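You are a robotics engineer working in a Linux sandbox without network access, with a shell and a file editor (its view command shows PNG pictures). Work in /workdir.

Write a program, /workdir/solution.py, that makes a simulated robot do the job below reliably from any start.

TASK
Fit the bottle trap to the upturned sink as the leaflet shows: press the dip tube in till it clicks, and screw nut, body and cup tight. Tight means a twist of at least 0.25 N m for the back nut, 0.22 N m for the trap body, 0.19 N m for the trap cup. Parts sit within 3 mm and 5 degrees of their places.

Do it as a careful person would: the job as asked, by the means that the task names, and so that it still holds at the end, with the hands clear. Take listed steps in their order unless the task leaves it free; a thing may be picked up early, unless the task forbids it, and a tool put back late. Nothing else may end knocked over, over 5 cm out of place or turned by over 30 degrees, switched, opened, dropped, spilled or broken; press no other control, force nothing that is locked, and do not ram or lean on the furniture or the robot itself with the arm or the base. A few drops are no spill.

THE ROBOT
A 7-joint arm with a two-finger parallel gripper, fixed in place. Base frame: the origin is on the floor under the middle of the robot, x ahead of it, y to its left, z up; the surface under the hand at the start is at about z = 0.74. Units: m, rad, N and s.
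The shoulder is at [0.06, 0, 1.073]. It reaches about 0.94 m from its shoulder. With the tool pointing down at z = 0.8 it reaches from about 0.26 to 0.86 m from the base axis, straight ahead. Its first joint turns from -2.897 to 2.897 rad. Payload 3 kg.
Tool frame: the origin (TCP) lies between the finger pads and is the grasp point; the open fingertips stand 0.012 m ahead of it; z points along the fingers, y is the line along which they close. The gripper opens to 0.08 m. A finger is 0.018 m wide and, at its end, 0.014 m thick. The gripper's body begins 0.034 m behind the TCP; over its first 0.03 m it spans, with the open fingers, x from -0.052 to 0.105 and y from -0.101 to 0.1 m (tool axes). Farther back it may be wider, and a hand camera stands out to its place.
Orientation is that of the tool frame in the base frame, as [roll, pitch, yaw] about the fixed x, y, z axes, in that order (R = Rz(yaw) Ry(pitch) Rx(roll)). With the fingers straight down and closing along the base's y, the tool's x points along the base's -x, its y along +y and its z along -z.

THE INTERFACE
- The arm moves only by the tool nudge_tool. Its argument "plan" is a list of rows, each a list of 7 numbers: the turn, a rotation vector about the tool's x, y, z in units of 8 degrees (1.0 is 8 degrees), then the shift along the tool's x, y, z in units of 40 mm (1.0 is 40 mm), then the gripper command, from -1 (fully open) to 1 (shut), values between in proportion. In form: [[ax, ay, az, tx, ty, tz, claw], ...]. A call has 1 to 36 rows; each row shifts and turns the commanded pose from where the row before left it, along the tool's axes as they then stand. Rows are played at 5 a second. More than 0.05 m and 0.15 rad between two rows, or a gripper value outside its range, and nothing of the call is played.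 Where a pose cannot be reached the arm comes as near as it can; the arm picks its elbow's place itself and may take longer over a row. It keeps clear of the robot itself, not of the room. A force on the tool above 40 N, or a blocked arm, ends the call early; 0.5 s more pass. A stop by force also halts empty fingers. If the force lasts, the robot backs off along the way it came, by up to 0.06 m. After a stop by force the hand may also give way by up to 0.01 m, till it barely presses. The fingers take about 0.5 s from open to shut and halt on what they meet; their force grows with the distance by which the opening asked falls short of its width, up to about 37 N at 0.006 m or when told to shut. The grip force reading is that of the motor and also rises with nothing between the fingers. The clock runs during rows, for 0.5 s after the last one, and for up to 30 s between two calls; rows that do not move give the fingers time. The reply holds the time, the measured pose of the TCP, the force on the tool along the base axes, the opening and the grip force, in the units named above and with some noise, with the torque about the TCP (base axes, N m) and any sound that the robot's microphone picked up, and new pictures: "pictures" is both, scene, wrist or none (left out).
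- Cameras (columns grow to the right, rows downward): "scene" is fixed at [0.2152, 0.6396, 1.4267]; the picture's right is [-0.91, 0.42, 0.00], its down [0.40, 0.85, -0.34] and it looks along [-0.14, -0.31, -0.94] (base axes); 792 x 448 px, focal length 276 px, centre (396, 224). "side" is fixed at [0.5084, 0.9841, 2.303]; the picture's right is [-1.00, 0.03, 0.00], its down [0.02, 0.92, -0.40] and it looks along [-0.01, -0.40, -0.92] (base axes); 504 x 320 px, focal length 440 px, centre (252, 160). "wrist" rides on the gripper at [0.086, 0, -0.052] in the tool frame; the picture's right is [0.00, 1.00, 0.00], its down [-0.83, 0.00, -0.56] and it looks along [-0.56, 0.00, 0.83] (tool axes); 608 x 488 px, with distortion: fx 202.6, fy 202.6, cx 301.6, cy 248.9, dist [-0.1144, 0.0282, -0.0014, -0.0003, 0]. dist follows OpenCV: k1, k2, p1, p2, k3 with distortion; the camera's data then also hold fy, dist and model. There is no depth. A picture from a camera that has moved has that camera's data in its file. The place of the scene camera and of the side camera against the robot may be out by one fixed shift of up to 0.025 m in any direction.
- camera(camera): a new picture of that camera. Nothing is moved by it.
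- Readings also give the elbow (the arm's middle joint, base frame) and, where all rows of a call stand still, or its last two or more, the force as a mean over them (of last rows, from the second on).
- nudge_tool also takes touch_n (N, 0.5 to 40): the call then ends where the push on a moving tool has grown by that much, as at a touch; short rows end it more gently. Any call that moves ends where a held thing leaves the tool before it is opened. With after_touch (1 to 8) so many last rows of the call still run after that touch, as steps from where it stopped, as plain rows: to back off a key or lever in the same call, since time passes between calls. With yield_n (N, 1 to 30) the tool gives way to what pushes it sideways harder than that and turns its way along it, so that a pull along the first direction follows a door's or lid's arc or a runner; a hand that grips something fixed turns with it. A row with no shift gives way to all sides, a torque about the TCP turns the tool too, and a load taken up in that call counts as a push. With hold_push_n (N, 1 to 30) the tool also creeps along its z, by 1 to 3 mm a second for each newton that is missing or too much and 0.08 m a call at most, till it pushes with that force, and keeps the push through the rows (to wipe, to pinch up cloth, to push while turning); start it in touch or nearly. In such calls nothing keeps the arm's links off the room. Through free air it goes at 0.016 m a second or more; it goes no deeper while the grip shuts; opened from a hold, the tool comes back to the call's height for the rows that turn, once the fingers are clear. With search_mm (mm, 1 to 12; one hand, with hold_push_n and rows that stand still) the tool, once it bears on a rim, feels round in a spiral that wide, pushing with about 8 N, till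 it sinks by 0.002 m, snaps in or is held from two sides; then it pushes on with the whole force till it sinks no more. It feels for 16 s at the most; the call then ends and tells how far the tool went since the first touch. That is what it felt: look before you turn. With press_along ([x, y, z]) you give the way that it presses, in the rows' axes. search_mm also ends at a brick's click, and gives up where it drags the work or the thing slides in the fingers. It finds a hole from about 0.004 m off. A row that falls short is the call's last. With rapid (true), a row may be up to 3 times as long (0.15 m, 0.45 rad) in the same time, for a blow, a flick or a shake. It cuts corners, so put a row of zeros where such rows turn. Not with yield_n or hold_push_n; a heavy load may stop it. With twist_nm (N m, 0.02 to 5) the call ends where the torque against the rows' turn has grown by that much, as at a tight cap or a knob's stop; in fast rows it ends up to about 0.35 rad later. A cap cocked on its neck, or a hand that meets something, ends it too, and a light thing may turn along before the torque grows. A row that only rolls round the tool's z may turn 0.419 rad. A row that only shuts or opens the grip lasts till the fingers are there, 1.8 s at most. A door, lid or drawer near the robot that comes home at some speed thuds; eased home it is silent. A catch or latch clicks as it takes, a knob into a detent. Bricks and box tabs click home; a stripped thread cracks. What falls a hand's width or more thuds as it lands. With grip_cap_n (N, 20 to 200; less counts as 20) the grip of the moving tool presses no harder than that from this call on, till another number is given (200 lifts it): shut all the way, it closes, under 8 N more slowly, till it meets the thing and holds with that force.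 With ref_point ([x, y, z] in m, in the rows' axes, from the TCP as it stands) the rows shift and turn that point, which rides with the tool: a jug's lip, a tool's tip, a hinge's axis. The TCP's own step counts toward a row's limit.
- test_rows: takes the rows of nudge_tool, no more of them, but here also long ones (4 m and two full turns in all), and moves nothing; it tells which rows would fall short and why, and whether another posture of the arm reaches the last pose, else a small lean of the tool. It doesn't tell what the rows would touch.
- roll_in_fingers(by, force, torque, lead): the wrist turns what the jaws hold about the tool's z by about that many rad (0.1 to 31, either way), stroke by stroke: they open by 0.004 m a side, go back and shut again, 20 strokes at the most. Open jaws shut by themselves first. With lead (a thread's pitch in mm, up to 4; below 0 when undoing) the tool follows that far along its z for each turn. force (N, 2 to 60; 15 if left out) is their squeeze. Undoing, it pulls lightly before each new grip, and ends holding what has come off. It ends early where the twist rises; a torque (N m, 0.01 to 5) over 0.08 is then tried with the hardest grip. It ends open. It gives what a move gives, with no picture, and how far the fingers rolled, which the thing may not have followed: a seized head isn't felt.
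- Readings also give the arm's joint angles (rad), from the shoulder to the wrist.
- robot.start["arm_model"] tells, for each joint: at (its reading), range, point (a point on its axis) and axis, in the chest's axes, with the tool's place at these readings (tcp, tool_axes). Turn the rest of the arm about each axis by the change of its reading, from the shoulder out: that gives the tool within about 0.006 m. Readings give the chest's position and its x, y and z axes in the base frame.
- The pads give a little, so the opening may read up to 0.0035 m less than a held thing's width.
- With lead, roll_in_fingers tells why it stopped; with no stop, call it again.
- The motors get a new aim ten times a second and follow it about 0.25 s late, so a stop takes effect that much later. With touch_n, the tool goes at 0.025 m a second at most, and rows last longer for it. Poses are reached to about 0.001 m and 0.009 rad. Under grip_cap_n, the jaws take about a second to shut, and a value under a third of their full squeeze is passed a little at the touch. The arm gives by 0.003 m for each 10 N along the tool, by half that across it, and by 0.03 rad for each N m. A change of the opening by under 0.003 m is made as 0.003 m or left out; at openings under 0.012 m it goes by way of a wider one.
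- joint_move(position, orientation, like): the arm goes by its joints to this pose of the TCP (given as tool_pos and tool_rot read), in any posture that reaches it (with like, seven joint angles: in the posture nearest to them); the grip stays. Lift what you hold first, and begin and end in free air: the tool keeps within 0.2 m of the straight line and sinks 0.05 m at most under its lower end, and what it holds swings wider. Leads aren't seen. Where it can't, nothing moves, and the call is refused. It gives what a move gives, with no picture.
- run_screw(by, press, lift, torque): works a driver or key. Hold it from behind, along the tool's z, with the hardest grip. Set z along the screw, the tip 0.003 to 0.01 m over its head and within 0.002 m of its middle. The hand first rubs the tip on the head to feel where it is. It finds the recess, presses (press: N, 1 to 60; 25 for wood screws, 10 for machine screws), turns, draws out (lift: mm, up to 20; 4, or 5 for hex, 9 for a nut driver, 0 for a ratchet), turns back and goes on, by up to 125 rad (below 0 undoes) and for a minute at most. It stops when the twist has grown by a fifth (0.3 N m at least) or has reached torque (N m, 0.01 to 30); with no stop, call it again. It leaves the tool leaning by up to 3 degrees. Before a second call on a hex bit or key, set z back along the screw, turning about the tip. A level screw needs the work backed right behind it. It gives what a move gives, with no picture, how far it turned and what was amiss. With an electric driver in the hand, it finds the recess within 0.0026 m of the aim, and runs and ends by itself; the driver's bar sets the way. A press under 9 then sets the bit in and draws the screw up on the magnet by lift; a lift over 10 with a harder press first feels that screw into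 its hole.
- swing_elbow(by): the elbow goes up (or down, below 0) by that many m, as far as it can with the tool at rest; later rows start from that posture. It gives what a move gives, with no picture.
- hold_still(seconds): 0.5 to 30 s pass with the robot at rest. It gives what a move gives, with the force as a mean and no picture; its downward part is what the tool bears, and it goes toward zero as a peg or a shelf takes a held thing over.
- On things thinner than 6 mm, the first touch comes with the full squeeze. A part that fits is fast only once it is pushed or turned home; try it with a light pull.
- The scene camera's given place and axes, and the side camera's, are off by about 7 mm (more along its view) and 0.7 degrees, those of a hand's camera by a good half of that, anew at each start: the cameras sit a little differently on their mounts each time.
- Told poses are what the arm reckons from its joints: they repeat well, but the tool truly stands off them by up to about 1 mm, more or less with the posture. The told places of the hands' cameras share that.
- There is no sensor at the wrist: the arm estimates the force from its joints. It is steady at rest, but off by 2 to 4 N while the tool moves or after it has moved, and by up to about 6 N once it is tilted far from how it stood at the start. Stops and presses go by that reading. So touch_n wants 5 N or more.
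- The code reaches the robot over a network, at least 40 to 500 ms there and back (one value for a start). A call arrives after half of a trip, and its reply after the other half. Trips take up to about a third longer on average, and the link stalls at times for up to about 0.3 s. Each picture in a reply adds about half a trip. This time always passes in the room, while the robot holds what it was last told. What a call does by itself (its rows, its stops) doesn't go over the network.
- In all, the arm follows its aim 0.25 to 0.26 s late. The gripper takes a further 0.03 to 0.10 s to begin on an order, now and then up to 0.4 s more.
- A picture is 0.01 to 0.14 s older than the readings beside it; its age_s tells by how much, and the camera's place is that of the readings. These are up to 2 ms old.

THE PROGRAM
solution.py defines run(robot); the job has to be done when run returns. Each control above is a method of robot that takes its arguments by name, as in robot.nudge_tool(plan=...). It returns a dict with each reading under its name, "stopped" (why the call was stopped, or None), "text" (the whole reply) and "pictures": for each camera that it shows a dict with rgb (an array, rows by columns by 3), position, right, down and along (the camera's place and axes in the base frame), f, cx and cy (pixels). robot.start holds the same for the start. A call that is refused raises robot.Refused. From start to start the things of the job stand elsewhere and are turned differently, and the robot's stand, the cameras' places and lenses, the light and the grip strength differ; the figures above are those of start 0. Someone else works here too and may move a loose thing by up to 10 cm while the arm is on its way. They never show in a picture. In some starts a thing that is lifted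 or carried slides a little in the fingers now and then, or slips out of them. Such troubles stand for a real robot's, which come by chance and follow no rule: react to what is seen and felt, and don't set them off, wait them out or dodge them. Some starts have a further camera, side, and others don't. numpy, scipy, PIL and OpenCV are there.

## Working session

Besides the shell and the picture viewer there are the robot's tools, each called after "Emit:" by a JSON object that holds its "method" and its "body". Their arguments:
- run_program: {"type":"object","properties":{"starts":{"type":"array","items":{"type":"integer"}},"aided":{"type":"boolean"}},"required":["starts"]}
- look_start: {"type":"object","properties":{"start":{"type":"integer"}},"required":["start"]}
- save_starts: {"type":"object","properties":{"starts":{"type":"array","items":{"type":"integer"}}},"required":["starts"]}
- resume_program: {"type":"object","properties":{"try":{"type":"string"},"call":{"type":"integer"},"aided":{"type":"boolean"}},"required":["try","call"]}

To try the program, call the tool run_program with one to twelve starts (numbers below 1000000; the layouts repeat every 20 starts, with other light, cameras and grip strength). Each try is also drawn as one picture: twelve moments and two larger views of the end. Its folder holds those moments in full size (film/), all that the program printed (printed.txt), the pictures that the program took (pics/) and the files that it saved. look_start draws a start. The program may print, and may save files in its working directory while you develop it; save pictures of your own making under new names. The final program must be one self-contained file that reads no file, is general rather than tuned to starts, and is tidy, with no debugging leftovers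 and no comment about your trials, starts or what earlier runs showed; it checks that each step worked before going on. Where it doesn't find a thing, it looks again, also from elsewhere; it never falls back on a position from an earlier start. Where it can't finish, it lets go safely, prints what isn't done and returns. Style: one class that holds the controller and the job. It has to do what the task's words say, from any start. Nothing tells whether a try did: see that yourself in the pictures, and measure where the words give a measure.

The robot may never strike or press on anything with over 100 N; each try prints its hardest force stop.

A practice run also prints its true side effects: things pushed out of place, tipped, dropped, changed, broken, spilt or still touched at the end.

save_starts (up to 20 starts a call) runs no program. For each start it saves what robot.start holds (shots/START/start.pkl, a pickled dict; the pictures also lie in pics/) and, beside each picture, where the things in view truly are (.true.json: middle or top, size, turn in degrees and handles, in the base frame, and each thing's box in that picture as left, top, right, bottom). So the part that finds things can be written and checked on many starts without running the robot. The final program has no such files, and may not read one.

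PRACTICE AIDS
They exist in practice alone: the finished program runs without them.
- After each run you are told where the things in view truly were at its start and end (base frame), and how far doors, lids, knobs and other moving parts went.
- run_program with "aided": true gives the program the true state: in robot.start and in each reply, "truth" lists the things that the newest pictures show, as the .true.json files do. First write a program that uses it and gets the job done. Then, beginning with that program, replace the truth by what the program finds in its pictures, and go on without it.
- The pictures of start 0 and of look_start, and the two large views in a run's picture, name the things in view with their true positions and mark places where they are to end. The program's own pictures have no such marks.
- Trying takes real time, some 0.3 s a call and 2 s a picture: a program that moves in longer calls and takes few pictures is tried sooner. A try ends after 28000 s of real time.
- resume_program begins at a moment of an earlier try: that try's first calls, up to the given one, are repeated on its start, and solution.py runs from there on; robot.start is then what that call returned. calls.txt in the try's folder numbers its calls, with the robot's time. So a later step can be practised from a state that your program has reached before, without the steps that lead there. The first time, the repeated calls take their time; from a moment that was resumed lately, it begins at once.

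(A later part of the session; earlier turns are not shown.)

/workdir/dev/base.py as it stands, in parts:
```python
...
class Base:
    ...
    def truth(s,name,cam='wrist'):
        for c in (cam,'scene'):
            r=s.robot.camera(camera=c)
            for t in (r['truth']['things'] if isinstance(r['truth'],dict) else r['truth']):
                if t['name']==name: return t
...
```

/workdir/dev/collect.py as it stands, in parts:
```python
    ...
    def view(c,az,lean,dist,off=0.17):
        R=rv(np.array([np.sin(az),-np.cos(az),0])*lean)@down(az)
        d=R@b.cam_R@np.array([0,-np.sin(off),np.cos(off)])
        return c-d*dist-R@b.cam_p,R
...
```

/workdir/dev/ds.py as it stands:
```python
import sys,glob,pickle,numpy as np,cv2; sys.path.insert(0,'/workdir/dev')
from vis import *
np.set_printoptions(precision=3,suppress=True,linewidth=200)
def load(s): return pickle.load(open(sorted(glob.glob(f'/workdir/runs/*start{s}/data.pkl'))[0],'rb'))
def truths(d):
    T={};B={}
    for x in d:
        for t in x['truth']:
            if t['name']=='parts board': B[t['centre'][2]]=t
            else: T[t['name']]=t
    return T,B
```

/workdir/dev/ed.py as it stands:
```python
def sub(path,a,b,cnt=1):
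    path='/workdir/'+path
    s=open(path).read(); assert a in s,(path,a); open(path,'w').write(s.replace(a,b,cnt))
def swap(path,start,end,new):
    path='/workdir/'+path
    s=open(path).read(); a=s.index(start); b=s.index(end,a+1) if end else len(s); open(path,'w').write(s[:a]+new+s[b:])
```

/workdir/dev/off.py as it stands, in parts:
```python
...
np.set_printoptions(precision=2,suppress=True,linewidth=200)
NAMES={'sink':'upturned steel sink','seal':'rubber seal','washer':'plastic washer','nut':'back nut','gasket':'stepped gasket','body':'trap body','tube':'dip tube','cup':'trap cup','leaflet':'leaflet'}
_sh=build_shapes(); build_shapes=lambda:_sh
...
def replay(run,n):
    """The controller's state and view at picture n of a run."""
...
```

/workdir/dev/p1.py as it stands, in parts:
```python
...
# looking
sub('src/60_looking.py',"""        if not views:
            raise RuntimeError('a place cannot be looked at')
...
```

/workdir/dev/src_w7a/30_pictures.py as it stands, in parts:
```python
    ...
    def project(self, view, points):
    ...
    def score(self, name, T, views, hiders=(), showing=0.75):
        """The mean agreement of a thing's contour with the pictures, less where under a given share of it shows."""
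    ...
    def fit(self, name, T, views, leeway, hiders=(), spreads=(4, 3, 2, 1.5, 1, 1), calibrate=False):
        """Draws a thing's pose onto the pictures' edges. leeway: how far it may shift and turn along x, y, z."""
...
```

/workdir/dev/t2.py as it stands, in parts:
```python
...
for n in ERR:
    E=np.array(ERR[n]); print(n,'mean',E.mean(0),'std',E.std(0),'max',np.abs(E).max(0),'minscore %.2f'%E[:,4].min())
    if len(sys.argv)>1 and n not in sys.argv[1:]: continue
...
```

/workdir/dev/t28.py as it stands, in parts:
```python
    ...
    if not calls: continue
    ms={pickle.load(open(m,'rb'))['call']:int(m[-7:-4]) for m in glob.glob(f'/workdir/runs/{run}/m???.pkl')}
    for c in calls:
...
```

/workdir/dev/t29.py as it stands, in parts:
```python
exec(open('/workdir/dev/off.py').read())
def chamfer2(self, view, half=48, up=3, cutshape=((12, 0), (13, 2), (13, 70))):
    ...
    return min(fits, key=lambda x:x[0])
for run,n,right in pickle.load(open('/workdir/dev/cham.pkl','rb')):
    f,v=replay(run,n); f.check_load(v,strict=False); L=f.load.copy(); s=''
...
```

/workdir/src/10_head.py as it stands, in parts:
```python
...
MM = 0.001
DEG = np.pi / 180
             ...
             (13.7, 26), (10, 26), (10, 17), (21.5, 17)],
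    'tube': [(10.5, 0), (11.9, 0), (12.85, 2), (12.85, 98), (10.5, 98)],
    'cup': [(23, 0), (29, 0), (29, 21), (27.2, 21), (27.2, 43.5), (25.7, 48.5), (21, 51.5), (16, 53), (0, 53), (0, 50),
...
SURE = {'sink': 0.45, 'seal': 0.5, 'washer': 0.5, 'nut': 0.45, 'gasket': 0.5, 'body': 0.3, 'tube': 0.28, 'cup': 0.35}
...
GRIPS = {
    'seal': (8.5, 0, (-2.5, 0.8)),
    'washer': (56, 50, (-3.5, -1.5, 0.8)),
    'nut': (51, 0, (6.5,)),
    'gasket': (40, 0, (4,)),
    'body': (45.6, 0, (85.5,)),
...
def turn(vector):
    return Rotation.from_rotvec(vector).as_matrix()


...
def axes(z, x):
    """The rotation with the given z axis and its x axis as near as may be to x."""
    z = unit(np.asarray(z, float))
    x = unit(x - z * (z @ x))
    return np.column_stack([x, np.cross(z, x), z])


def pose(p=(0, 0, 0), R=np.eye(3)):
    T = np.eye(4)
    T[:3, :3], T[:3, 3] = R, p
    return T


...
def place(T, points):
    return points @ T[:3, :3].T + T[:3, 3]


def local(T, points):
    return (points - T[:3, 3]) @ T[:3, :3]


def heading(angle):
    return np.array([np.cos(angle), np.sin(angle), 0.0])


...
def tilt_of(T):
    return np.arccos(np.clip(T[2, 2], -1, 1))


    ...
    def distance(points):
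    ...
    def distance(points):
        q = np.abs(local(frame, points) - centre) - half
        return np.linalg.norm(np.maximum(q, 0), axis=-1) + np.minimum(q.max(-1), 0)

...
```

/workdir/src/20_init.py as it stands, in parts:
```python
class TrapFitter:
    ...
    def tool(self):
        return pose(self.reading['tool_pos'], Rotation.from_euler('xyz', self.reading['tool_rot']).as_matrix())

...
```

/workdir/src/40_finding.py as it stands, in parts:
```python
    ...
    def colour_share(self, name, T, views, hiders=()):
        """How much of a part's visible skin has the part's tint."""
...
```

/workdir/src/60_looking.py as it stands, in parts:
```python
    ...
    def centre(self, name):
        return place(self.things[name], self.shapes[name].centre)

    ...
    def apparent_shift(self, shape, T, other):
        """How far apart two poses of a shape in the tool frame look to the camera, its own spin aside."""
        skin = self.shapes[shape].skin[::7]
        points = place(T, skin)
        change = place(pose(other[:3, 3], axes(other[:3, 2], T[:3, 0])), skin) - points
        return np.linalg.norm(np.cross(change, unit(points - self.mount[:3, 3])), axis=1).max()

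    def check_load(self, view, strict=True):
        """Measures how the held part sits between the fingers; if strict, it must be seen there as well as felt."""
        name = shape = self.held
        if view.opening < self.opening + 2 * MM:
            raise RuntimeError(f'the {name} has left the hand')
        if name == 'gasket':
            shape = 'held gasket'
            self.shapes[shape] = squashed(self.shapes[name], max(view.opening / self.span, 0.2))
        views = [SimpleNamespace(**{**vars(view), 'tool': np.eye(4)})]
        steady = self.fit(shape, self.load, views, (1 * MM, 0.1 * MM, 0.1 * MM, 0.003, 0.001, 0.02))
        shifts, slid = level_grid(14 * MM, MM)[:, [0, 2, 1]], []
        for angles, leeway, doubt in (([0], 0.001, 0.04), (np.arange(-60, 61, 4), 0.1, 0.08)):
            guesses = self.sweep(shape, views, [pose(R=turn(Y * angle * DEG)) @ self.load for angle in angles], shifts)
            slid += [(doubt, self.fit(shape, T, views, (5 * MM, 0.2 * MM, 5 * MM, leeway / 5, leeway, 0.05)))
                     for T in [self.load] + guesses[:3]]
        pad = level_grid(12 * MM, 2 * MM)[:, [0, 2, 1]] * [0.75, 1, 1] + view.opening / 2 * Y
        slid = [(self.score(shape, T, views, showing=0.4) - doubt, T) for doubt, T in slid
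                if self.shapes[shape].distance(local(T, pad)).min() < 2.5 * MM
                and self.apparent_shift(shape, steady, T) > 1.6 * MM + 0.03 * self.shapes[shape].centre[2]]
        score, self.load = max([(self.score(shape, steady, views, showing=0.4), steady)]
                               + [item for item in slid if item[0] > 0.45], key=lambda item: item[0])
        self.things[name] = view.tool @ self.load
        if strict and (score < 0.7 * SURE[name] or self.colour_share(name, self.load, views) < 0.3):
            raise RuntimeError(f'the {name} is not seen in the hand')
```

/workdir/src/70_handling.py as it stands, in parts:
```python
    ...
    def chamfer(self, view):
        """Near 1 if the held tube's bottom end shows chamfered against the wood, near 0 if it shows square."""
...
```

```bash
cd /workdir; cat > dev/t22.py <<'E'
exec(open('/workdir/dev/off.py').read())
import os
part=sys.argv[1]; errs=[]
for run in sys.argv[2:]:
    run=os.path.basename(run); base=None
    for m in sorted(glob.glob(f'/workdir/runs/{run}/m???.pkl')):
        st=pickle.load(open(m,'rb'))['state']
        if not st['held'] or part not in ('all',st['held']): base=None; continue
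        n=int(m[-7:-4]); f,v=replay(run,n)
        if base is not None and st['held']==held and np.abs((f.load-base)[:3,3]).max()<0.03: f.load=base
        held=st['held']; before=f.load; f.opening=GRIPS[held][1]*MM
        if held=='gasket': f.span=0.04
        try: f.check_load(v); r='ok'
        except RuntimeError as e: r=str(e)
        hv=SimpleNamespace(**{**vars(v),'tool':np.eye(4)}); sh='held gasket' if held=='gasket' else held
        t=v.truth.get(NAMES[held]); base=f.load
        if not t: continue
        T=v.tool@f.load; e=tilt_of(T)/DEG-t['tilt']
        if held in ('tube','seal','washer'): e=min(e,tilt_of(T)/DEG-180+t['tilt'],key=abs)
        ec=(place(T,f.shapes[held].centre)-t['centre'])*1000; errs.append((e,np.linalg.norm(ec)))
        if abs(e)>1.6 or np.linalg.norm(ec)>2.6 or r!='ok' or tilt_of(np.linalg.inv(before)@f.load)>2.5*DEG:
            print(run,n,held,r,'score %.2f'%(f.score(sh,f.load,[hv],showing=0.4) if sh in f.shapes else 0),'col %.2f'%f.colour_share(held,f.load,[hv]),'d',(f.load-before)[:3,3]*1000,'dtilt %.1f'%(tilt_of(np.linalg.inv(before)@f.load)/DEG),'ERR %.1f'%e,ec)
errs=np.array(errs); print(len(errs),'rms',np.sqrt((errs**2).mean(0)))
E
time python dev/t22.py all runs/04[012]_* runs/039*
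```

```text
041_start2 49 gasket ok score 0.79 col 0.70 d [-0.48 -0.02 -0.01] dtilt 0.0 ERR -1.8 [-0.19  0.57 -0.89]
041_start2 50 gasket ok score 0.70 col 0.74 d [-0.03 -0.02 -0.  ] dtilt 0.0 ERR -2.0 [ 0.52  1.07 -0.18]
041_start2 51 gasket ok score 0.72 col 0.77 d [-0.14 -0.02  0.  ] dtilt 0.0 ERR -2.0 [0.61 1.38 0.32]
041_start2 80 tube ok score 0.67 col 0.93 d [ 1.04  0.15 -0.51] dtilt 5.1 ERR 1.1 [-0.38  0.14 -1.08]
042_start21 54 body the body is not seen in the hand score 0.73 col 0.26 d [0.44 0.42 0.01] dtilt 0.4 ERR -0.7 [ 0.58 -1.88  0.63]
042_start25 76 tube ok score 0.64 col 0.97 d [-1.88 -0.01  6.06] dtilt 2.3 ERR -2.3 [-1.16 -0.48 -3.03]
042_start26 43 gasket ok score 0.79 col 0.61 d [-0.83  0.01 -0.02] dtilt 0.0 ERR -1.9 [ 0.8  -0.23 -0.07]
042_start26 44 gasket ok score 0.72 col 0.61 d [ 0.2  -0.01 -0.  ] dtilt 0.0 ERR -1.9 [ 0.1  -0.03 -0.57]
042_start26 45 gasket ok score 0.75 col 0.58 d [-0.16  0.01 -0.  ] dtilt 0.0 ERR -1.9 [0.02 0.38 0.03]
042_start26 57 body ok score 0.74 col 0.30 d [ 1.75 -0.06  0.03] dtilt 0.1 ERR -0.2 [-1.28 -2.96  0.21]
042_start26 58 body ok score 0.61 col 0.70 d [0.47 0.48 0.02] dtilt 0.5 ERR -0.5 [-0.53  0.07  3.08]
042_start26 70 tube ok score 0.67 col 0.96 d [ 0.61 -1.29  1.02] dtilt 4.8 ERR 4.5 [ 0.11  1.11 -3.99]
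042_start26 71 tube ok score 0.73 col 0.97 d [-1.02  0.32  0.  ] dtilt 0.4 ERR 6.6 [-0.74 -0.25 -2.6 ]
042_start26 72 tube ok score 0.87 col 0.95 d [-3.79  0.56  8.45] dtilt 10.3 ERR 1.2 [-0.68  0.26 -0.61]
042_start26 74 tube ok score 0.48 col 0.99 d [-2.7   0.04  0.01] dtilt 0.1 ERR -3.9 [-1.28 -0.52  0.87]
228 rms [0.79 1.15]
real	1m25.695s
user	1m25.234s
sys	0m0.548s
```

```bash
cd /workdir; python - <<'E'
import sys; sys.path.insert(0,'dev')
from ed import *
swap('src/60_looking.py', "        slid = [(self.score(shape, T, views, showing=0.4) - doubt, T) for doubt, T in slid", None, '''        choices = [(self.score(shape, steady, views, showing=0.4), steady)]
        for doubt, T in slid:
            score = self.score(shape, T, views, showing=0.4)
            if self.apparent_shift(shape, steady, T) < 1.6 * MM + 0.03 * self.shapes[shape].centre[2]:
                choices.append((score, steady))
            elif score - doubt > 0.45 and self.shapes[shape].distance(local(T, pad)).min() < 2.5 * MM:
                choices.append((score - doubt, T))
        score, self.load = max(choices, key=lambda item: item[0])
        self.things[name] = view.tool @ self.load
        if strict and score * min(self.colour_share(name, self.load, views) / 0.3, 1) < 0.7 * SURE[name]:
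            raise RuntimeError(f'the {name} is not seen in the hand')
''')
E
time python dev/t22.py all runs/04[012]_* runs/039* | grep -v gasket
```

```text
041_start2 80 tube ok score 0.67 col 0.93 d [ 1.04  0.15 -0.51] dtilt 5.1 ERR 1.1 [-0.38  0.14 -1.08]
042_start26 57 body ok score 0.74 col 0.30 d [ 1.75 -0.06  0.03] dtilt 0.1 ERR -0.2 [-1.28 -2.96  0.21]
042_start26 58 body ok score 0.61 col 0.70 d [0.47 0.48 0.02] dtilt 0.5 ERR -0.5 [-0.53  0.07  3.08]
042_start26 71 tube ok score 0.66 col 0.85 d [-1.03  0.1   0.01] dtilt 0.1 ERR 2.0 [-0.24 -0.16  2.06]
042_start26 72 tube ok score 0.84 col 0.93 d [-1.79  0.31  4.11] dtilt 0.4 ERR -4.4 [-0.11 -0.06  0.89]
042_start26 73 tube ok score 0.81 col 0.96 d [0.13 0.12 0.  ] dtilt 0.2 ERR 4.4 [-0.78  0.5   0.76]
042_start26 74 tube ok score 0.59 col 0.99 d [-5.05  0.19  9.34] dtilt 8.8 ERR 0.9 [ 0.05 -0.42 -0.36]
228 rms [0.66 1.08]
real	1m28.327s
user	1m28.247s
sys	0m0.267s
```

```bash
cd /workdir; cat > dev/t30.py <<'E'
exec(open('/workdir/dev/off.py').read())
import os
cham={(r,n):x for r,n,x in pickle.load(open('/workdir/dev/cham.pkl','rb'))}
E=[]
for run in sys.argv[1:]:
    run=os.path.basename(run); base=None
    for m in sorted(glob.glob(f'/workdir/runs/{run}/m???.pkl')):
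        st=pickle.load(open(m,'rb'))['state']
        if st['held']!='tube': base=None; continue
        n=int(m[-7:-4]); f,v=replay(run,n)
        if base is not None and np.abs((f.load-base)[:3,3]).max()<0.03: f.load=base
        f.check_load(v,False); base=f.load; t=v.truth.get('dip tube')
        if not t: continue
        hv=[SimpleNamespace(**{**vars(v),'tool':np.eye(4)})]; s=''; row=[]
        for lee in (None,0.01,0.03,0.1):
            L=base if lee is None else f.fit('tube',base,hv,(3*MM,0.5*MM,3*MM,0.02,lee,0.05),spreads=(2,1.5,1,1))
            T=v.tool@L; e=min(tilt_of(T)/DEG-t['tilt'],tilt_of(T)/DEG-180+t['tilt'],key=abs)
            slant=np.arccos(-L[2,2])/DEG
            s+=f' | {slant:5.1f} e {e:4.1f} z {L[2,3]*1000:.1f} sc {f.score("tube",L,hv,showing=0.4):.2f}'
            if (run,n) in cham: f.load=L; s+=f' CH {f.chamfer(v):.2f} ({int(cham[run,n])})'
        print(run[2:],n,'t%3d'%t['tilt'],s)
E
time python dev/t30.py runs/04[012]_* runs/039*
```

```text
0_start2 71 t 90  |  63.0 e  0.1 z 46.7 sc 0.66 |  62.9 e -0.0 z 48.2 sc 0.74 |  62.4 e -0.5 z 48.6 sc 0.74 |  61.5 e -1.4 z 49.5 sc 0.71
0_start2 72 t113  |  63.0 e  0.5 z 46.7 sc 0.79 CH -0.01 (0) |  63.1 e  0.6 z 47.9 sc 0.86 CH -0.00 (0) |  63.4 e  0.9 z 47.6 sc 0.86 CH 0.02 (0) |  63.7 e  1.2 z 47.3 sc 0.86 CH 0.05 (0)
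0_start2 73 t 90  | 117.0 e  0.2 z 2.2 sc 0.65 | 117.2 e  0.4 z 3.1 sc 0.72 | 117.8 e  1.0 z 2.7 sc 0.72 | 118.3 e  1.5 z 2.4 sc 0.71
0_start2 77 t 90  |  63.0 e -0.1 z 46.5 sc 0.60 |  62.8 e -0.4 z 48.1 sc 0.74 |  61.9 e -1.3 z 49.0 sc 0.73 |  61.3 e -1.8 z 49.6 sc 0.72
0_start2 82 t 90  |  63.0 e -0.2 z 46.0 sc 0.66 |  63.0 e -0.2 z 47.3 sc 0.75 |  62.6 e -0.6 z 47.7 sc 0.75 |  61.7 e -1.5 z 48.6 sc 0.71
0_start2 83 t 68  |  63.0 e -0.0 z 46.0 sc 0.78 CH 1.02 (1) |  63.1 e  0.0 z 47.3 sc 0.83 CH 1.04 (1) |  63.4 e  0.4 z 47.0 sc 0.83 CH 1.10 (1) |  63.7 e  0.7 z 46.7 sc 0.83 CH 1.18 (1)
0_start4 74 t 90  |  63.0 e -0.1 z 49.4 sc 0.62 |  62.9 e -0.2 z 50.6 sc 0.69 |  62.8 e -0.4 z 50.8 sc 0.69 |  62.7 e -0.4 z 50.9 sc 0.69
0_start4 75 t113  |  63.0 e -0.2 z 49.4 sc 0.66 CH -0.07 (0) |  63.2 e  0.0 z 50.2 sc 0.77 CH -0.07 (0) |  64.1 e  0.9 z 49.3 sc 0.78 CH 0.02 (0) |  64.6 e  1.4 z 48.8 sc 0.78 CH 0.06 (0)
0_start4 76 t 90  | 117.0 e  0.0 z 4.9 sc 0.67 | 117.1 e  0.2 z 5.4 sc 0.69 | 117.6 e  0.7 z 5.2 sc 0.69 | 117.9 e  0.9 z 5.1 sc 0.67
0_start4 77 t 90  | 117.0 e  0.1 z 4.9 sc 0.67 | 117.1 e  0.3 z 5.4 sc 0.69 | 117.6 e  0.8 z 5.2 sc 0.70 | 117.9 e  1.0 z 5.1 sc 0.67
0_start4 82 t 90  |  73.0 e -0.1 z 32.2 sc 0.56 |  72.9 e -0.2 z 33.3 sc 0.78 |  72.5 e -0.6 z 33.8 sc 0.77 |  72.0 e -1.1 z 34.5 sc 0.78
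0_start4 83 t 76  |  73.0 e -0.0 z 32.2 sc 0.73 CH 1.41 (1) |  73.1 e  0.1 z 33.0 sc 0.81 CH 1.46 (1) |  73.2 e  0.2 z 32.9 sc 0.82 CH 1.48 (1) |  73.3 e  0.3 z 32.8 sc 0.82 CH 1.48 (1)
0_start4 84 t  1  |  73.0 e -0.3 z 34.2 sc 0.90 |  72.7 e -0.2 z 34.6 sc 0.90 |  72.5 e -0.1 z 34.8 sc 0.91 |  72.5 e -0.1 z 34.9 sc 0.91
0_start4 85 t  1  |  73.0 e -0.9 z 34.2 sc 0.89 |  72.7 e -0.8 z 34.6 sc 0.89 |  72.6 e -0.6 z 34.7 sc 0.89 |  72.5 e -0.6 z 34.8 sc 0.89
1_start0 73 t 80  |  63.0 e -0.4 z 43.5 sc 0.70 |  63.0 e -0.3 z 44.5 sc 0.76 |  63.0 e -0.3 z 44.5 sc 0.76 |  62.9 e -0.4 z 44.5 sc 0.76
1_start0 74 t 68  |  63.0 e  0.3 z 43.5 sc 0.73 CH 1.14 (1) |  63.0 e  0.3 z 44.6 sc 0.80 CH 1.11 (1) |  63.1 e  0.4 z 44.4 sc 0.82 CH 1.14 (1) |  63.2 e  0.6 z 44.3 sc 0.82 CH 1.16 (1)
1_start0 75 t  1  |  63.0 e -0.9 z 43.5 sc 0.73 |  62.8 e -0.1 z 45.1 sc 0.86 |  61.3 e  0.8 z 46.6 sc 0.86 |  60.4 e  1.7 z 47.5 sc 0.87
1_start0 76 t  1  |  63.0 e -0.8 z 43.5 sc 0.68 |  62.8 e -0.1 z 45.0 sc 0.82 |  61.3 e  0.8 z 46.6 sc 0.82 |  60.3 e  1.8 z 47.5 sc 0.83
1_start2 78 t 90  |  63.0 e -0.1 z 46.4 sc 0.64 |  62.9 e -0.2 z 48.3 sc 0.76 |  62.5 e -0.6 z 48.6 sc 0.75 |  62.3 e -0.9 z 48.8 sc 0.75
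1_start2 79 t112  |  63.0 e -0.5 z 46.4 sc 0.75 CH 0.02 (0) |  63.1 e -0.4 z 47.7 sc 0.82 CH 0.02 (0) |  63.7 e  0.2 z 47.1 sc 0.82 CH 0.08 (0) |  64.3 e  0.7 z 46.6 sc 0.83 CH 0.15 (0)
1_start2 80 t 94  | 122.1 e  1.1 z 1.4 sc 0.67 | 122.1 e  1.1 z 1.3 sc 0.68 | 122.2 e  1.2 z 1.3 sc 0.68 | 122.2 e  1.2 z 1.3 sc 0.68
1_start2 84 t 90  |  63.0 e -0.0 z 46.5 sc 0.63 |  62.9 e -0.1 z 47.3 sc 0.69 |  61.8 e -1.2 z 48.4 sc 0.70 |  60.9 e -2.1 z 49.3 sc 0.70
1_start2 85 t  0  |  63.0 e  0.2 z 46.5 sc 0.83 |  62.8 e  0.3 z 47.8 sc 0.88 |  61.8 e  1.2 z 48.8 sc 0.86 |  60.9 e  2.0 z 49.5 sc 0.86
1_start2 86 t  0  |  63.0 e  0.2 z 46.5 sc 0.76 |  62.8 e  0.2 z 47.7 sc 0.83 |  61.6 e  1.4 z 49.0 sc 0.84 |  60.8 e  2.2 z 49.7 sc 0.83
2_start21 67 t 90  |  63.0 e -0.0 z 46.6 sc 0.56 |  62.9 e -0.1 z 48.0 sc 0.67 |  62.4 e -0.6 z 48.5 sc 0.66 |  62.0 e -1.0 z 48.8 sc 0.65
2_start21 68 t111  |  63.0 e -0.3 z 46.6 sc 0.61 CH 0.02 (0) |  63.1 e -0.2 z 47.7 sc 0.76 CH 0.01 (0) |  63.4 e  0.1 z 47.3 sc 0.76 CH 0.03 (0) |  63.9 e  0.5 z 46.9 sc 0.76 CH 0.08 (0)
2_start21 69 t 90  | 117.0 e  0.1 z 2.1 sc 0.38 | 117.1 e  0.2 z 3.0 sc 0.48 | 117.7 e  0.8 z 2.7 sc 0.48 | 118.3 e  1.4 z 2.4 sc 0.48
2_start21 73 t 90  |  63.0 e -0.1 z 45.7 sc 0.53 |  62.9 e -0.2 z 46.7 sc 0.57 |  62.1 e -1.0 z 47.5 sc 0.61 |  60.9 e -2.2 z 48.7 sc 0.66
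2_start21 74 t  0  |  63.0 e  0.7 z 45.7 sc 0.77 |  62.8 e  0.5 z 47.1 sc 0.81 |  61.6 e  1.3 z 48.3 sc 0.87 |  60.9 e  2.1 z 49.0 sc 0.89
2_start21 75 t  0  |  63.0 e  0.4 z 45.7 sc 0.70 |  62.8 e  0.2 z 47.1 sc 0.76 |  61.5 e  1.4 z 48.4 sc 0.80 |  60.7 e  2.2 z 49.2 sc 0.82
2_start23 69 t 90  |  63.0 e -0.0 z 49.1 sc 0.52 |  62.9 e -0.1 z 49.8 sc 0.57 |  62.5 e -0.5 z 50.2 sc 0.59 |  62.0 e -1.0 z 50.7 sc 0.59
2_start23 70 t 67  |  63.0 e  0.1 z 49.1 sc 0.72 CH 1.05 (1) |  62.8 e -0.0 z 49.8 sc 0.74 CH 1.00 (1) |  62.3 e -0.6 z 50.4 sc 0.75 CH 0.85 (1) |  61.8 e -1.0 z 50.8 sc 0.75 CH 0.71 (1)
2_start23 71 t  0  |  63.0 e  0.4 z 49.1 sc 0.81 |  62.8 e  0.5 z 50.0 sc 0.84 |  61.9 e  1.3 z 50.9 sc 0.86 |  61.3 e  1.9 z 51.5 sc 0.84
2_start23 72 t  0  |  63.0 e  0.2 z 49.2 sc 0.74 |  62.8 e  0.1 z 49.9 sc 0.78 |  62.1 e  0.8 z 50.7 sc 0.80 |  61.4 e  1.4 z 51.4 sc 0.79
2_start25 74 t 90  |  63.0 e -0.2 z 48.5 sc 0.65 |  63.0 e -0.2 z 50.4 sc 0.81 |  63.0 e -0.1 z 50.4 sc 0.81 |  63.4 e  0.2 z 50.0 sc 0.80
2_start25 75 t113  |  63.0 e  0.1 z 48.5 sc 0.73 CH -0.02 (0) |  63.1 e  0.2 z 50.2 sc 0.85 CH -0.01 (0) |  63.5 e  0.6 z 49.8 sc 0.84 CH 0.03 (0) |  64.2 e  1.2 z 49.2 sc 0.84 CH 0.10 (0)
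2_start25 76 t 90  | 117.0 e  0.0 z 4.0 sc 0.49 | 117.2 e  0.2 z 5.7 sc 0.70 | 117.7 e  0.7 z 5.3 sc 0.72 | 118.0 e  1.0 z 5.2 sc 0.73
2_start25 80 t 90  |  63.0 e  0.2 z 47.2 sc 0.71 |  62.9 e  0.1 z 47.8 sc 0.74 |  61.8 e -1.0 z 49.0 sc 0.77 |  60.6 e -2.2 z 50.3 sc 0.78
2_start25 81 t  1  |  63.0 e -0.9 z 47.2 sc 0.86 |  62.8 e -0.7 z 48.1 sc 0.89 |  61.2 e  0.9 z 49.8 sc 0.89 |  60.7 e  1.4 z 50.3 sc 0.87
2_start25 82 t  1  |  63.0 e -0.9 z 47.2 sc 0.80 |  62.8 e -0.7 z 48.1 sc 0.84 |  61.3 e  0.7 z 49.6 sc 0.84 |  60.6 e  1.5 z 50.4 sc 0.82
2_start26 70 t 90  |  63.0 e -0.1 z 49.2 sc 0.58 |  63.0 e -0.1 z 50.7 sc 0.75 |  63.0 e -0.0 z 50.7 sc 0.75 |  63.0 e -0.0 z 50.7 sc 0.75
2_start26 71 t114  |  63.0 e  2.0 z 49.2 sc 0.66 CH 0.55 (0) |  63.0 e  2.0 z 51.3 sc 0.78 CH 0.53 (0) |  63.2 e  2.2 z 51.1 sc 0.78 CH 0.57 (0) |  63.4 e  2.4 z 50.9 sc 0.79 CH 0.63 (0)
2_start26 72 t171  |  63.0 e -4.4 z 53.4 sc 0.84 |  62.9 e -4.2 z 53.5 sc 0.83 |  61.6 e -3.0 z 54.7 sc 0.84 |  58.2 e  0.4 z 58.1 sc 0.84
2_start26 73 t179  |  63.0 e  4.4 z 53.4 sc 0.81 |  62.9 e  4.4 z 52.8 sc 0.77 |  61.7 e  3.1 z 54.5 sc 0.84 |  58.3 e -0.2 z 58.2 sc 0.84
2_start26 74 t 94  |  54.2 e  0.9 z 62.7 sc 0.59 |  54.2 e  0.9 z 62.7 sc 0.59 |  54.1 e  0.8 z 62.7 sc 0.59 |  53.9 e  0.6 z 62.9 sc 0.57
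2_start26 78 t 90  |  63.0 e -0.0 z 46.4 sc 0.54 |  63.0 e -0.1 z 47.7 sc 0.61 |  62.8 e -0.2 z 47.8 sc 0.61 |  62.8 e -0.2 z 47.8 sc 0.61
2_start26 79 t180  |  63.0 e  0.3 z 46.4 sc 0.74 |  62.9 e  0.1 z 48.5 sc 0.85 |  62.5 e  0.5 z 48.7 sc 0.83 |  62.3 e  0.7 z 48.9 sc 0.83
2_start26 80 t180  |  63.0 e  0.1 z 46.4 sc 0.71 |  62.9 e  0.1 z 48.5 sc 0.82 |  62.6 e  0.4 z 48.7 sc 0.81 |  62.3 e  0.7 z 48.9 sc 0.81
2_start26 81 t 90  |  63.0 e  0.1 z 46.4 sc 0.49 |  63.0 e  0.1 z 48.6 sc 0.66 |  62.8 e -0.1 z 48.8 sc 0.66 |  62.7 e -0.2 z 48.9 sc 0.66
2_start26 85 t 90  |  63.0 e -0.1 z 46.8 sc 0.57 |  62.9 e -0.1 z 48.3 sc 0.66 |  62.6 e -0.5 z 48.6 sc 0.66 |  62.5 e -0.5 z 48.7 sc 0.66
2_start26 86 t180  |  63.0 e  0.2 z 46.8 sc 0.74 |  62.8 e  0.5 z 48.9 sc 0.85 |  62.4 e  0.9 z 49.4 sc 0.84 |  62.1 e  1.2 z 49.7 sc 0.84
2_start26 87 t180  |  63.0 e  0.3 z 46.8 sc 0.69 |  62.8 e  0.5 z 48.9 sc 0.81 |  62.3 e  0.9 z 49.4 sc 0.81 |  62.0 e  1.2 z 49.7 sc 0.81
2_start26 88 t 90  |  63.0 e  0.1 z 46.8 sc 0.64 |  63.0 e  0.1 z 48.4 sc 0.74 |  63.2 e  0.3 z 48.3 sc 0.74 |  63.3 e  0.4 z 48.2 sc 0.74
2_start26 92 t 90  |  63.0 e  0.2 z 46.6 sc 0.58 |  62.9 e  0.1 z 48.1 sc 0.70 |  62.4 e -0.4 z 48.5 sc 0.69 |  62.2 e -0.6 z 48.7 sc 0.68
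2_start26 100 t 90  |  63.0 e -0.1 z 45.9 sc 0.73 |  62.8 e -0.3 z 47.6 sc 0.84 |  62.4 e -0.7 z 48.0 sc 0.84 |  62.3 e -0.9 z 48.2 sc 0.82
2_start26 101 t 69  |  63.0 e  0.0 z 46.0 sc 0.74 CH 0.74 (1) |  62.8 e -0.2 z 47.6 sc 0.83 CH 0.70 (1) |  62.3 e -0.7 z 48.0 sc 0.82 CH 0.62 (1) |  62.1 e -0.9 z 48.2 sc 0.82 CH 0.58 (1)
2_start26 102 t  1  |  63.0 e -0.8 z 46.0 sc 0.71 |  62.7 e -0.6 z 47.9 sc 0.87 |  61.8 e  0.0 z 48.8 sc 0.86 |  61.4 e  0.5 z 49.3 sc 0.87
2_start26 103 t  1  |  63.0 e -0.8 z 46.0 sc 0.60 |  62.7 e -0.7 z 47.9 sc 0.83 |  61.8 e  0.1 z 48.8 sc 0.82 |  61.3 e  0.5 z 49.4 sc 0.84
9_start13 66 t 90  |  63.0 e -0.0 z 46.0 sc 0.43 |  62.8 e -0.2 z 48.2 sc 0.68 |  61.9 e -1.1 z 49.1 sc 0.68 |  61.5 e -1.5 z 49.6 sc 0.68
9_start13 67 t 68  |  63.0 e -0.2 z 46.1 sc 0.69 CH 1.04 (1) |  62.9 e -0.2 z 48.1 sc 0.89 CH 1.02 (1) |  62.8 e -0.4 z 48.2 sc 0.89 CH 0.97 (1) |  62.6 e -0.5 z 48.4 sc 0.88 CH 0.94 (1)
9_start13 68 t  0  |  63.0 e  0.5 z 46.1 sc 0.60 |  62.8 e  0.3 z 48.4 sc 0.91 |  61.4 e  1.5 z 49.8 sc 0.91 |  60.8 e  2.1 z 50.4 sc 0.90
9_start13 69 t  0  |  63.0 e  0.2 z 46.1 sc 0.58 |  62.8 e  0.2 z 48.4 sc 0.92 |  61.5 e  1.3 z 49.7 sc 0.90 |  60.9 e  1.9 z 50.4 sc 0.89
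real	0m37.047s
user	0m49.254s
sys	0m0.168s
```

```bash
cd /workdir; grep -h -A12 '"dip tube"' shots/0/pics/000_scene.true.json | head -3 | cut -c1-900; python - <<'E'
import json,glob
for s in range(0,20,3):
    for f in glob.glob(f'/workdir/shots/{s}/pics/*side.true.json')[:1]:
        j=json.load(open(f))
        print([ (t['centre'],t['size'],t.get('tilt')) for t in (j['things'] if isinstance(j,dict) else j) if t['name']=='dip tube'])
E
sed -i "s/'tube': \[(10.5, 0), (11.9, 0), (12.85, 2), (12.85, 98), (10.5, 98)\]/'tube': [(10.5, 0), (11.6, 0), (12.55, 2), (12.55, 98), (10.5, 98)]/" src/10_head.py; python dev/t30.py runs/04[01]_* runs/039* runs/042_start2[35] | cut -c1-200
```

```text
{"time_s": 0.0, "things": [{"name": "upturned steel sink", "centre": [0.502, 0.364, 0.807], "size": [0.26, 0.26, 0.134], "yaw": 26.0, "tilt": 0, "foot_top_z": [0.74, 0.874], "box": [179, 224, 293, 330]}, {"name": "rubber seal", "centre": [0.338, 0.563, 0.762], "size": [0.058, 0.058, 0.005], "yaw": -45.0, "tilt": 0, "foot_top_z": [0.76, 0.765], "box": [316, 308, 342, 335]}, {"name": "plastic washer", "centre": [0.26, 0.641, 0.762], "size": [0.056, 0.056, 0.004], "yaw": -45.0, "tilt": 0, "foot_top_z": [0.76, 0.764], "box": [362, 326, 387, 353]}, {"name": "stepped gasket", "centre": [0.224, 0.548, 0.757], "size": [0.04, 0.04, 0.011], "yaw": 44.0, "tilt": 0, "foot_top_z": [0.752, 0.763], "box": [364, 284, 381, 302]}, {"name": "back nut", "centre": [0.408, 0.692, 0.756], "size": [0.056, 0.059, 0.014], "yaw": -62.0, "tilt": 19, "foot_top_z": [0.737, 0.775], "box": [305, 380, 333, 411]}, {"name
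[([0.897, 0.195, 0.761], [0.026, 0.026, 0.098], 80)]
[([0.648, 0.248, 0.765], [0.026, 0.026, 0.098], 90)]
[([0.646, 0.264, 0.765], [0.026, 0.026, 0.098], 90)]
0_start2 71 t 90  |  63.0 e  0.1 z 46.7 sc 0.74 |  63.1 e  0.2 z 47.4 sc 0.75 |  63.7 e  0.8 z 46.9 sc 0.76 |  63.7 e  0.8 z 47.0 sc 0.76
0_start2 72 t113  |  63.0 e  0.5 z 46.7 sc 0.81 CH -0.00 (0) |  63.1 e  0.7 z 47.5 sc 0.84 CH 0.00 (0) |  64.8 e  2.3 z 45.7 sc 0.83 CH 0.18 (0) |  66.0 e  3.6 z 44.4 sc 0.84 CH 0.34 (0)
0_start2 73 t 90  | 117.0 e  0.2 z 2.2 sc 0.68 | 116.9 e  0.1 z 2.8 sc 0.68 | 116.6 e -0.2 z 2.9 sc 0.68 | 116.4 e -0.4 z 3.0 sc 0.68
0_start2 77 t 90  |  63.0 e -0.1 z 46.5 sc 0.67 |  63.0 e -0.1 z 47.5 sc 0.73 |  63.1 e -0.1 z 47.4 sc 0.73 |  63.1 e  0.0 z 47.3 sc 0.73
0_start2 82 t 90  |  63.0 e -0.2 z 46.0 sc 0.68 |  63.1 e -0.1 z 46.8 sc 0.70 |  63.3 e  0.1 z 46.7 sc 0.69 |  63.4 e  0.2 z 46.5 sc 0.71
0_start2 83 t 68  |  63.0 e -0.0 z 46.0 sc 0.76 CH 1.12 (1) |  63.1 e  0.1 z 46.9 sc 0.82 CH 1.11 (1) |  63.9 e  0.9 z 46.0 sc 0.84 CH 1.33 (1) |  65.3 e  2.3 z 44.5 sc 0.83 CH 1.36 (1)
0_start4 74 t 90  |  63.0 e -0.1 z 49.4 sc 0.64 |  63.1 e  0.0 z 49.9 sc 0.67 |  63.8 e  0.6 z 49.3 sc 0.69 |  64.2 e  1.1 z 48.8 sc 0.68
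0_start4 75 t113  |  63.0 e -0.2 z 49.4 sc 0.71 CH -0.07 (0) |  63.1 e -0.1 z 50.2 sc 0.76 CH -0.08 (0) |  65.3 e  2.1 z 47.6 sc 0.82 CH 0.48 (0) |  66.2 e  3.0 z 46.6 sc 0.82 CH 0.60 (0)
0_start4 76 t 90  | 117.0 e  0.0 z 4.9 sc 0.67 | 116.9 e -0.1 z 5.1 sc 0.71 | 116.6 e -0.4 z 5.3 sc 0.73 | 116.4 e -0.6 z 5.4 sc 0.73
0_start4 77 t 90  | 117.0 e  0.1 z 5.0 sc 0.68 | 116.9 e -0.0 z 5.1 sc 0.71 | 116.6 e -0.3 z 5.3 sc 0.73 | 116.3 e -0.6 z 5.5 sc 0.73
0_start4 82 t 90  |  73.0 e -0.1 z 32.2 sc 0.64 |  73.1 e -0.0 z 32.6 sc 0.79 |  73.8 e  0.7 z 31.6 sc 0.74 |  73.9 e  0.8 z 31.5 sc 0.74
0_start4 83 t 76  |  73.0 e -0.0 z 32.2 sc 0.79 CH 1.48 (1) |  73.3 e  0.3 z 32.4 sc 0.85 CH 1.55 (1) |  74.3 e  1.3 z 31.1 sc 0.83 CH 1.57 (1) |  74.6 e  1.6 z 30.7 sc 0.84 CH 1.65 (1)
0_start4 84 t  1  |  73.0 e -0.4 z 32.2 sc 0.74 |  73.4 e -0.1 z 33.1 sc 0.89 |  73.7 e  0.1 z 32.7 sc 0.89 |  73.8 e  0.1 z 32.6 sc 0.91
0_start4 85 t  1  |  73.0 e -0.9 z 32.2 sc 0.72 |  73.4 e -0.5 z 33.1 sc 0.87 |  73.8 e -0.2 z 32.7 sc 0.88 |  73.9 e -0.1 z 32.6 sc 0.88
1_start0 73 t 80  |  63.0 e -0.3 z 43.5 sc 0.73 |  63.0 e -0.3 z 43.8 sc 0.76 |  63.9 e  0.5 z 43.1 sc 0.77 |  64.6 e  1.3 z 42.4 sc 0.80
1_start0 74 t 68  |  63.0 e  0.3 z 43.5 sc 0.77 CH 1.11 (1) |  63.1 e  0.4 z 44.1 sc 0.82 CH 1.15 (1) |  63.9 e  1.2 z 43.3 sc 0.82 CH 1.31 (1) |  65.2 e  2.5 z 41.8 sc 0.83 CH 1.64 (1)
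1_start0 75 t  1  |  63.0 e -0.6 z 43.5 sc 0.81 |  62.9 e -0.1 z 44.6 sc 0.83 |  62.6 e  0.0 z 44.9 sc 0.83 |  62.4 e  0.1 z 45.0 sc 0.84
1_start0 76 t  1  |  63.0 e -0.5 z 43.5 sc 0.78 |  62.8 e -0.1 z 44.5 sc 0.80 |  62.5 e  0.0 z 44.9 sc 0.80 |  62.3 e  0.1 z 45.1 sc 0.80
1_start2 78 t 90  |  63.0 e -0.1 z 46.4 sc 0.71 |  63.2 e  0.0 z 47.4 sc 0.75 |  63.8 e  0.7 z 46.7 sc 0.76 |  64.3 e  1.2 z 46.3 sc 0.76
1_start2 79 t112  |  63.0 e -0.5 z 46.4 sc 0.78 CH 0.00 (0) |  63.1 e -0.4 z 47.4 sc 0.83 CH 0.02 (0) |  65.3 e  1.8 z 45.1 sc 0.83 CH 0.26 (0) |  66.3 e  2.8 z 44.0 sc 0.84 CH 0.45 (0)
1_start2 80 t 94  | 117.0 e -4.0 z 1.9 sc 0.47 | 117.1 e -3.9 z 3.7 sc 0.63 | 118.4 e -2.6 z 3.1 sc 0.63 | 119.6 e -1.4 z 2.4 sc 0.64
1_start2 84 t 90  |  63.0 e -0.0 z 46.5 sc 0.69 |  62.9 e -0.1 z 47.0 sc 0.74 |  62.7 e -0.3 z 47.2 sc 0.73 |  62.5 e -0.5 z 47.4 sc 0.73
1_start2 85 t  0  |  63.0 e  0.2 z 46.5 sc 0.89 |  63.0 e  0.1 z 47.0 sc 0.90 |  63.0 e  0.1 z 47.0 sc 0.90 |  63.0 e  0.1 z 47.0 sc 0.90
1_start2 86 t  0  |  63.0 e  0.1 z 46.5 sc 0.82 |  63.0 e  0.1 z 47.0 sc 0.85 |  62.9 e  0.2 z 47.1 sc 0.85 |  62.9 e  0.2 z 47.1 sc 0.85
9_start13 66 t 90  |  63.0 e -0.0 z 46.1 sc 0.58 |  63.0 e  0.0 z 47.5 sc 0.72 |  63.2 e  0.2 z 47.4 sc 0.72 |  63.2 e  0.2 z 47.3 sc 0.72
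9_start13 67 t 68  |  63.0 e -0.2 z 46.1 sc 0.78 CH 1.26 (1) |  63.2 e  0.0 z 47.4 sc 0.88 CH 1.36 (1) |  63.9 e  0.7 z 46.6 sc 0.88 CH 1.52 (1) |  64.4 e  1.2 z 46.0 sc 0.85 CH 1.61 (1)
9_start13 68 t  0  |  63.0 e  0.1 z 46.1 sc 0.77 |  63.0 e  0.4 z 47.7 sc 0.92 |  62.9 e  0.4 z 47.8 sc 0.92 |  62.9 e  0.4 z 47.8 sc 0.92
9_start13 69 t  0  |  63.0 e  0.3 z 46.1 sc 0.76 |  63.0 e  0.2 z 47.6 sc 0.91 |  62.9 e  0.2 z 47.7 sc 0.91 |  62.9 e  0.1 z 47.8 sc 0.91
2_start23 69 t 90  |  63.0 e -0.0 z 49.1 sc 0.59 |  63.0 e -0.0 z 49.2 sc 0.58 |  63.1 e  0.1 z 49.2 sc 0.59 |  63.1 e  0.1 z 49.1 sc 0.59
2_start23 70 t 67  |  63.0 e  0.1 z 49.1 sc 0.73 CH 1.43 (1) |  63.1 e  0.2 z 49.0 sc 0.72 CH 1.41 (1) |  63.2 e  0.4 z 48.9 sc 0.72 CH 1.47 (1) |  63.4 e  0.5 z 48.7 sc 0.72 CH 1.48 (1)
2_start23 71 t  0  |  63.0 e  0.3 z 49.1 sc 0.84 |  63.1 e  0.3 z 49.3 sc 0.83 |  63.2 e  0.3 z 49.1 sc 0.84 |  63.2 e  0.3 z 49.1 sc 0.84
2_start23 72 t  0  |  63.0 e  0.2 z 49.1 sc 0.76 |  63.1 e  0.3 z 49.2 sc 0.76 |  63.4 e  0.5 z 48.9 sc 0.76 |  63.4 e  0.6 z 48.9 sc 0.76
2_start25 74 t 90  |  63.0 e -0.2 z 48.5 sc 0.66 |  63.2 e  0.0 z 49.7 sc 0.73 |  64.0 e  0.9 z 48.9 sc 0.75 |  65.0 e  1.8 z 47.9 sc 0.76
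2_start25 75 t113  |  63.0 e  0.1 z 48.5 sc 0.73 CH -0.02 (0) |  63.1 e  0.1 z 47.6 sc 0.72 CH -0.00 (0) |  64.9 e  2.0 z 47.9 sc 0.84 CH 0.43 (0) |  66.1 e  3.2 z 46.7 sc 0.83 CH 0.69 (0)
2_start25 76 t 90  | 117.0 e  0.0 z 4.0 sc 0.62 | 116.9 e -0.1 z 5.3 sc 0.73 | 116.5 e -0.5 z 5.5 sc 0.73 | 116.3 e -0.7 z 5.6 sc 0.73
2_start25 80 t 90  |  63.0 e  0.2 z 47.2 sc 0.80 |  62.9 e  0.1 z 47.5 sc 0.81 |  62.3 e -0.5 z 48.1 sc 0.81 |  61.8 e -0.9 z 48.6 sc 0.79
2_start25 81 t  1  |  63.0 e -0.5 z 47.2 sc 0.91 |  62.9 e -0.6 z 47.6 sc 0.91 |  62.7 e -0.5 z 47.8 sc 0.91 |  62.5 e -0.3 z 48.0 sc 0.90
2_start25 82 t  1  |  63.0 e -0.6 z 47.3 sc 0.87 |  62.9 e -0.7 z 47.5 sc 0.86 |  62.7 e -0.5 z 47.8 sc 0.86 |  62.5 e -0.4 z 47.9 sc 0.87
```

```bash
cd /workdir; sed -i "s/'tube': \[(10.5, 0), (11.6, 0), (12.55, 2), (12.55, 98), (10.5, 98)\]/'tube': [(10.5, 0), (11.7, 0), (12.6, 2), (12.6, 98), (10.5, 98)]/" src/10_head.py
cat > dev/t29.py <<'E'
exec(open('/workdir/dev/off.py').read())
def chamfer2(self, view, cut=(1.0,2.0)):
        hand = SimpleNamespace(**{**vars(view), 'tool': np.linalg.inv(self.load)})
        corner = np.round(self.project(hand, 3 * MM * Z)).astype(int) - 48
        patch = cv2.getRectSubPix(view.warmth, (97, 97), tuple(corner + 48.0)).ravel()
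        v, u = np.mgrid[-48:49, -48:49].reshape(2, -1) / 48
        def silhouette(change, blur):
            r = 12.6 + change[2]; c=max(change[3],0)
            rings = np.array([r * heading(a) + z * Z for r, z in ((r - cut[0]*change[3], 0), (r, cut[1]), (r, 50)) for a in np.arange(72) * 5 * DEG])
            hull = cv2.convexHull(((self.project(hand, rings * MM) + change[:2] - corner + 0.5) * 8 - 0.5).astype(np.float32))
            fine = cv2.fillConvexPoly(np.zeros((776, 776), np.uint8), np.round(hull * 16).astype(np.int32), 255, shift=4)
            return cv2.GaussianBlur(cv2.resize(fine / 255.0, (97, 97), interpolation=cv2.INTER_AREA), (0, 0), blur).ravel()
        out=[]
        for c in (0,1):
          fits = []
          for blur in (0.7, 1.0, 1.4, 2.0, 2.8):
            change = np.array([0,0,0,c],float)
            for _ in range(5):
                plain = silhouette(change, blur)
                slopes = [silhouette(change + step, blur) - silhouette(change - step, blur) for step in np.eye(4)[:3] / 2]
                rows = np.column_stack([plain, *slopes, np.ones_like(u), u, v, plain * u, plain * v])
                rim = ndimage.gaussian_filter((plain * (1 - plain)).reshape(97, 97), 2).ravel() > 0.004
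                weights = np.linalg.lstsq(rows[rim], patch[rim], rcond=None)[0]
                change[:3] += np.clip(weights[1:4] / weights[0], -1.5, 1.5)
            res=np.std(rows[rim] @ weights - patch[rim])
            more=np.column_stack([rows, silhouette(change*[1,1,1,0]+[0,0,0,1],blur)-silhouette(change*[1,1,1,0],blur)])
            w=np.linalg.lstsq(more[rim], patch[rim], rcond=None)[0]
            fits.append((res/abs(weights[0]), c+w[-1]/w[0]))
          out.append(min(fits))
        return out
for run,n,right in pickle.load(open('/workdir/dev/cham.pkl','rb')):
    if run<'039': continue
    f,v=replay(run,n)
    if (run,n)==('042_start26',71): f.load=pose([0.0779,0,0.0492],axes([-0.891,0,-0.454],f.load[:3,0]))
    f.check_load(v,strict=False); L=f.load.copy(); s=''
    for dx,d in ((0,0),(-0.7,0),(0.7,0),(0,-2),(0,2)):
        f.load=pose(L[:3,3]+dx*MM*X,turn(Y*d*DEG)@L[:3,:3])
        r=chamfer2(f,v)
        s+=f' | {f.chamfer(v):5.2f} {r[0][1]:5.2f} {r[1][1]:5.2f}' + (f' res {r[0][0]:.3f} {r[1][0]:.3f}' if d==dx==0 else '')
    print(run,n,int(right),s,flush=True)
E
time python dev/t29.py
```

```text
039_start13 67 1  |  1.13  0.57  1.10 res 0.065 0.042 |  0.94  0.65  1.14 |  1.98  0.51  1.06 |  0.26  0.31  0.94 |  1.50  0.90  1.30
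040_start2 72 0  | -0.03 -0.03  0.53 res 0.039 0.055 |  0.01  0.01  0.57 | -0.23 -0.06  0.50 | -0.15 -0.20  0.34 |  0.23  0.21  0.75
040_start2 83 1  |  1.04  0.59  1.19 res 0.064 0.049 |  1.01  0.70  1.24 |  1.42  0.54  1.13 |  1.25  0.39  0.99 |  1.50  1.00  1.38
040_start4 75 0  | -0.07 -0.10  0.56 res 0.055 0.071 | -0.04 -0.07  0.59 | -0.37 -0.13  0.52 | -0.19 -0.25  0.38 |  0.12  0.10  0.76
040_start4 83 1  |  1.44  0.97  1.33 res 0.087 0.058 |  1.42  1.18  1.42 |  1.04  0.81  1.27 |  0.75  0.55  1.10 |  1.82  1.58  1.91
041_start0 74 1  |  1.11  0.78  1.47 res 0.076 0.064 |  1.19  0.89  1.52 |  1.83  0.74  1.42 |  0.70  0.53  1.21 |  1.63  1.23  1.74
041_start2 79 0  |  0.01 -0.01  0.55 res 0.040 0.054 |  0.05  0.03  0.59 | -0.21 -0.03  0.52 | -0.13 -0.17  0.37 |  0.26  0.24  0.76
042_start21 68 0  | -0.01 -0.02  0.28 res 0.043 0.060 |  0.03  0.01  0.30 |  0.09 -0.05  0.25 | -0.14 -0.17  0.01 |  0.22  0.20  0.47
042_start23 70 1  |  1.24  0.57  1.23 res 0.099 0.085 |  1.04  0.63  1.25 |  0.42  0.50  1.20 |  0.30  0.31  1.06 |  1.57  0.94  1.41
042_start25 75 0  | -0.01 -0.04  0.58 res 0.038 0.055 |  0.02  0.00  0.61 | -0.24 -0.08  0.55 | -0.12 -0.18  0.42 |  0.19  0.18  0.79
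042_start26 71 0  |  0.57  0.35  0.90 res 0.065 0.061 |  0.55  0.40  0.95 |  1.22  0.31  0.83 |  0.76  0.15  0.69 |  1.00  0.65  1.12
042_start26 101 1  |  0.76  0.53  1.06 res 0.051 0.029 |  0.78  0.60  1.10 |  0.55  0.47  1.01 |  0.62  0.27  0.88 |  1.17  0.81  1.23
real	0m45.882s
user	1m28.408s
sys	0m0.140s
```

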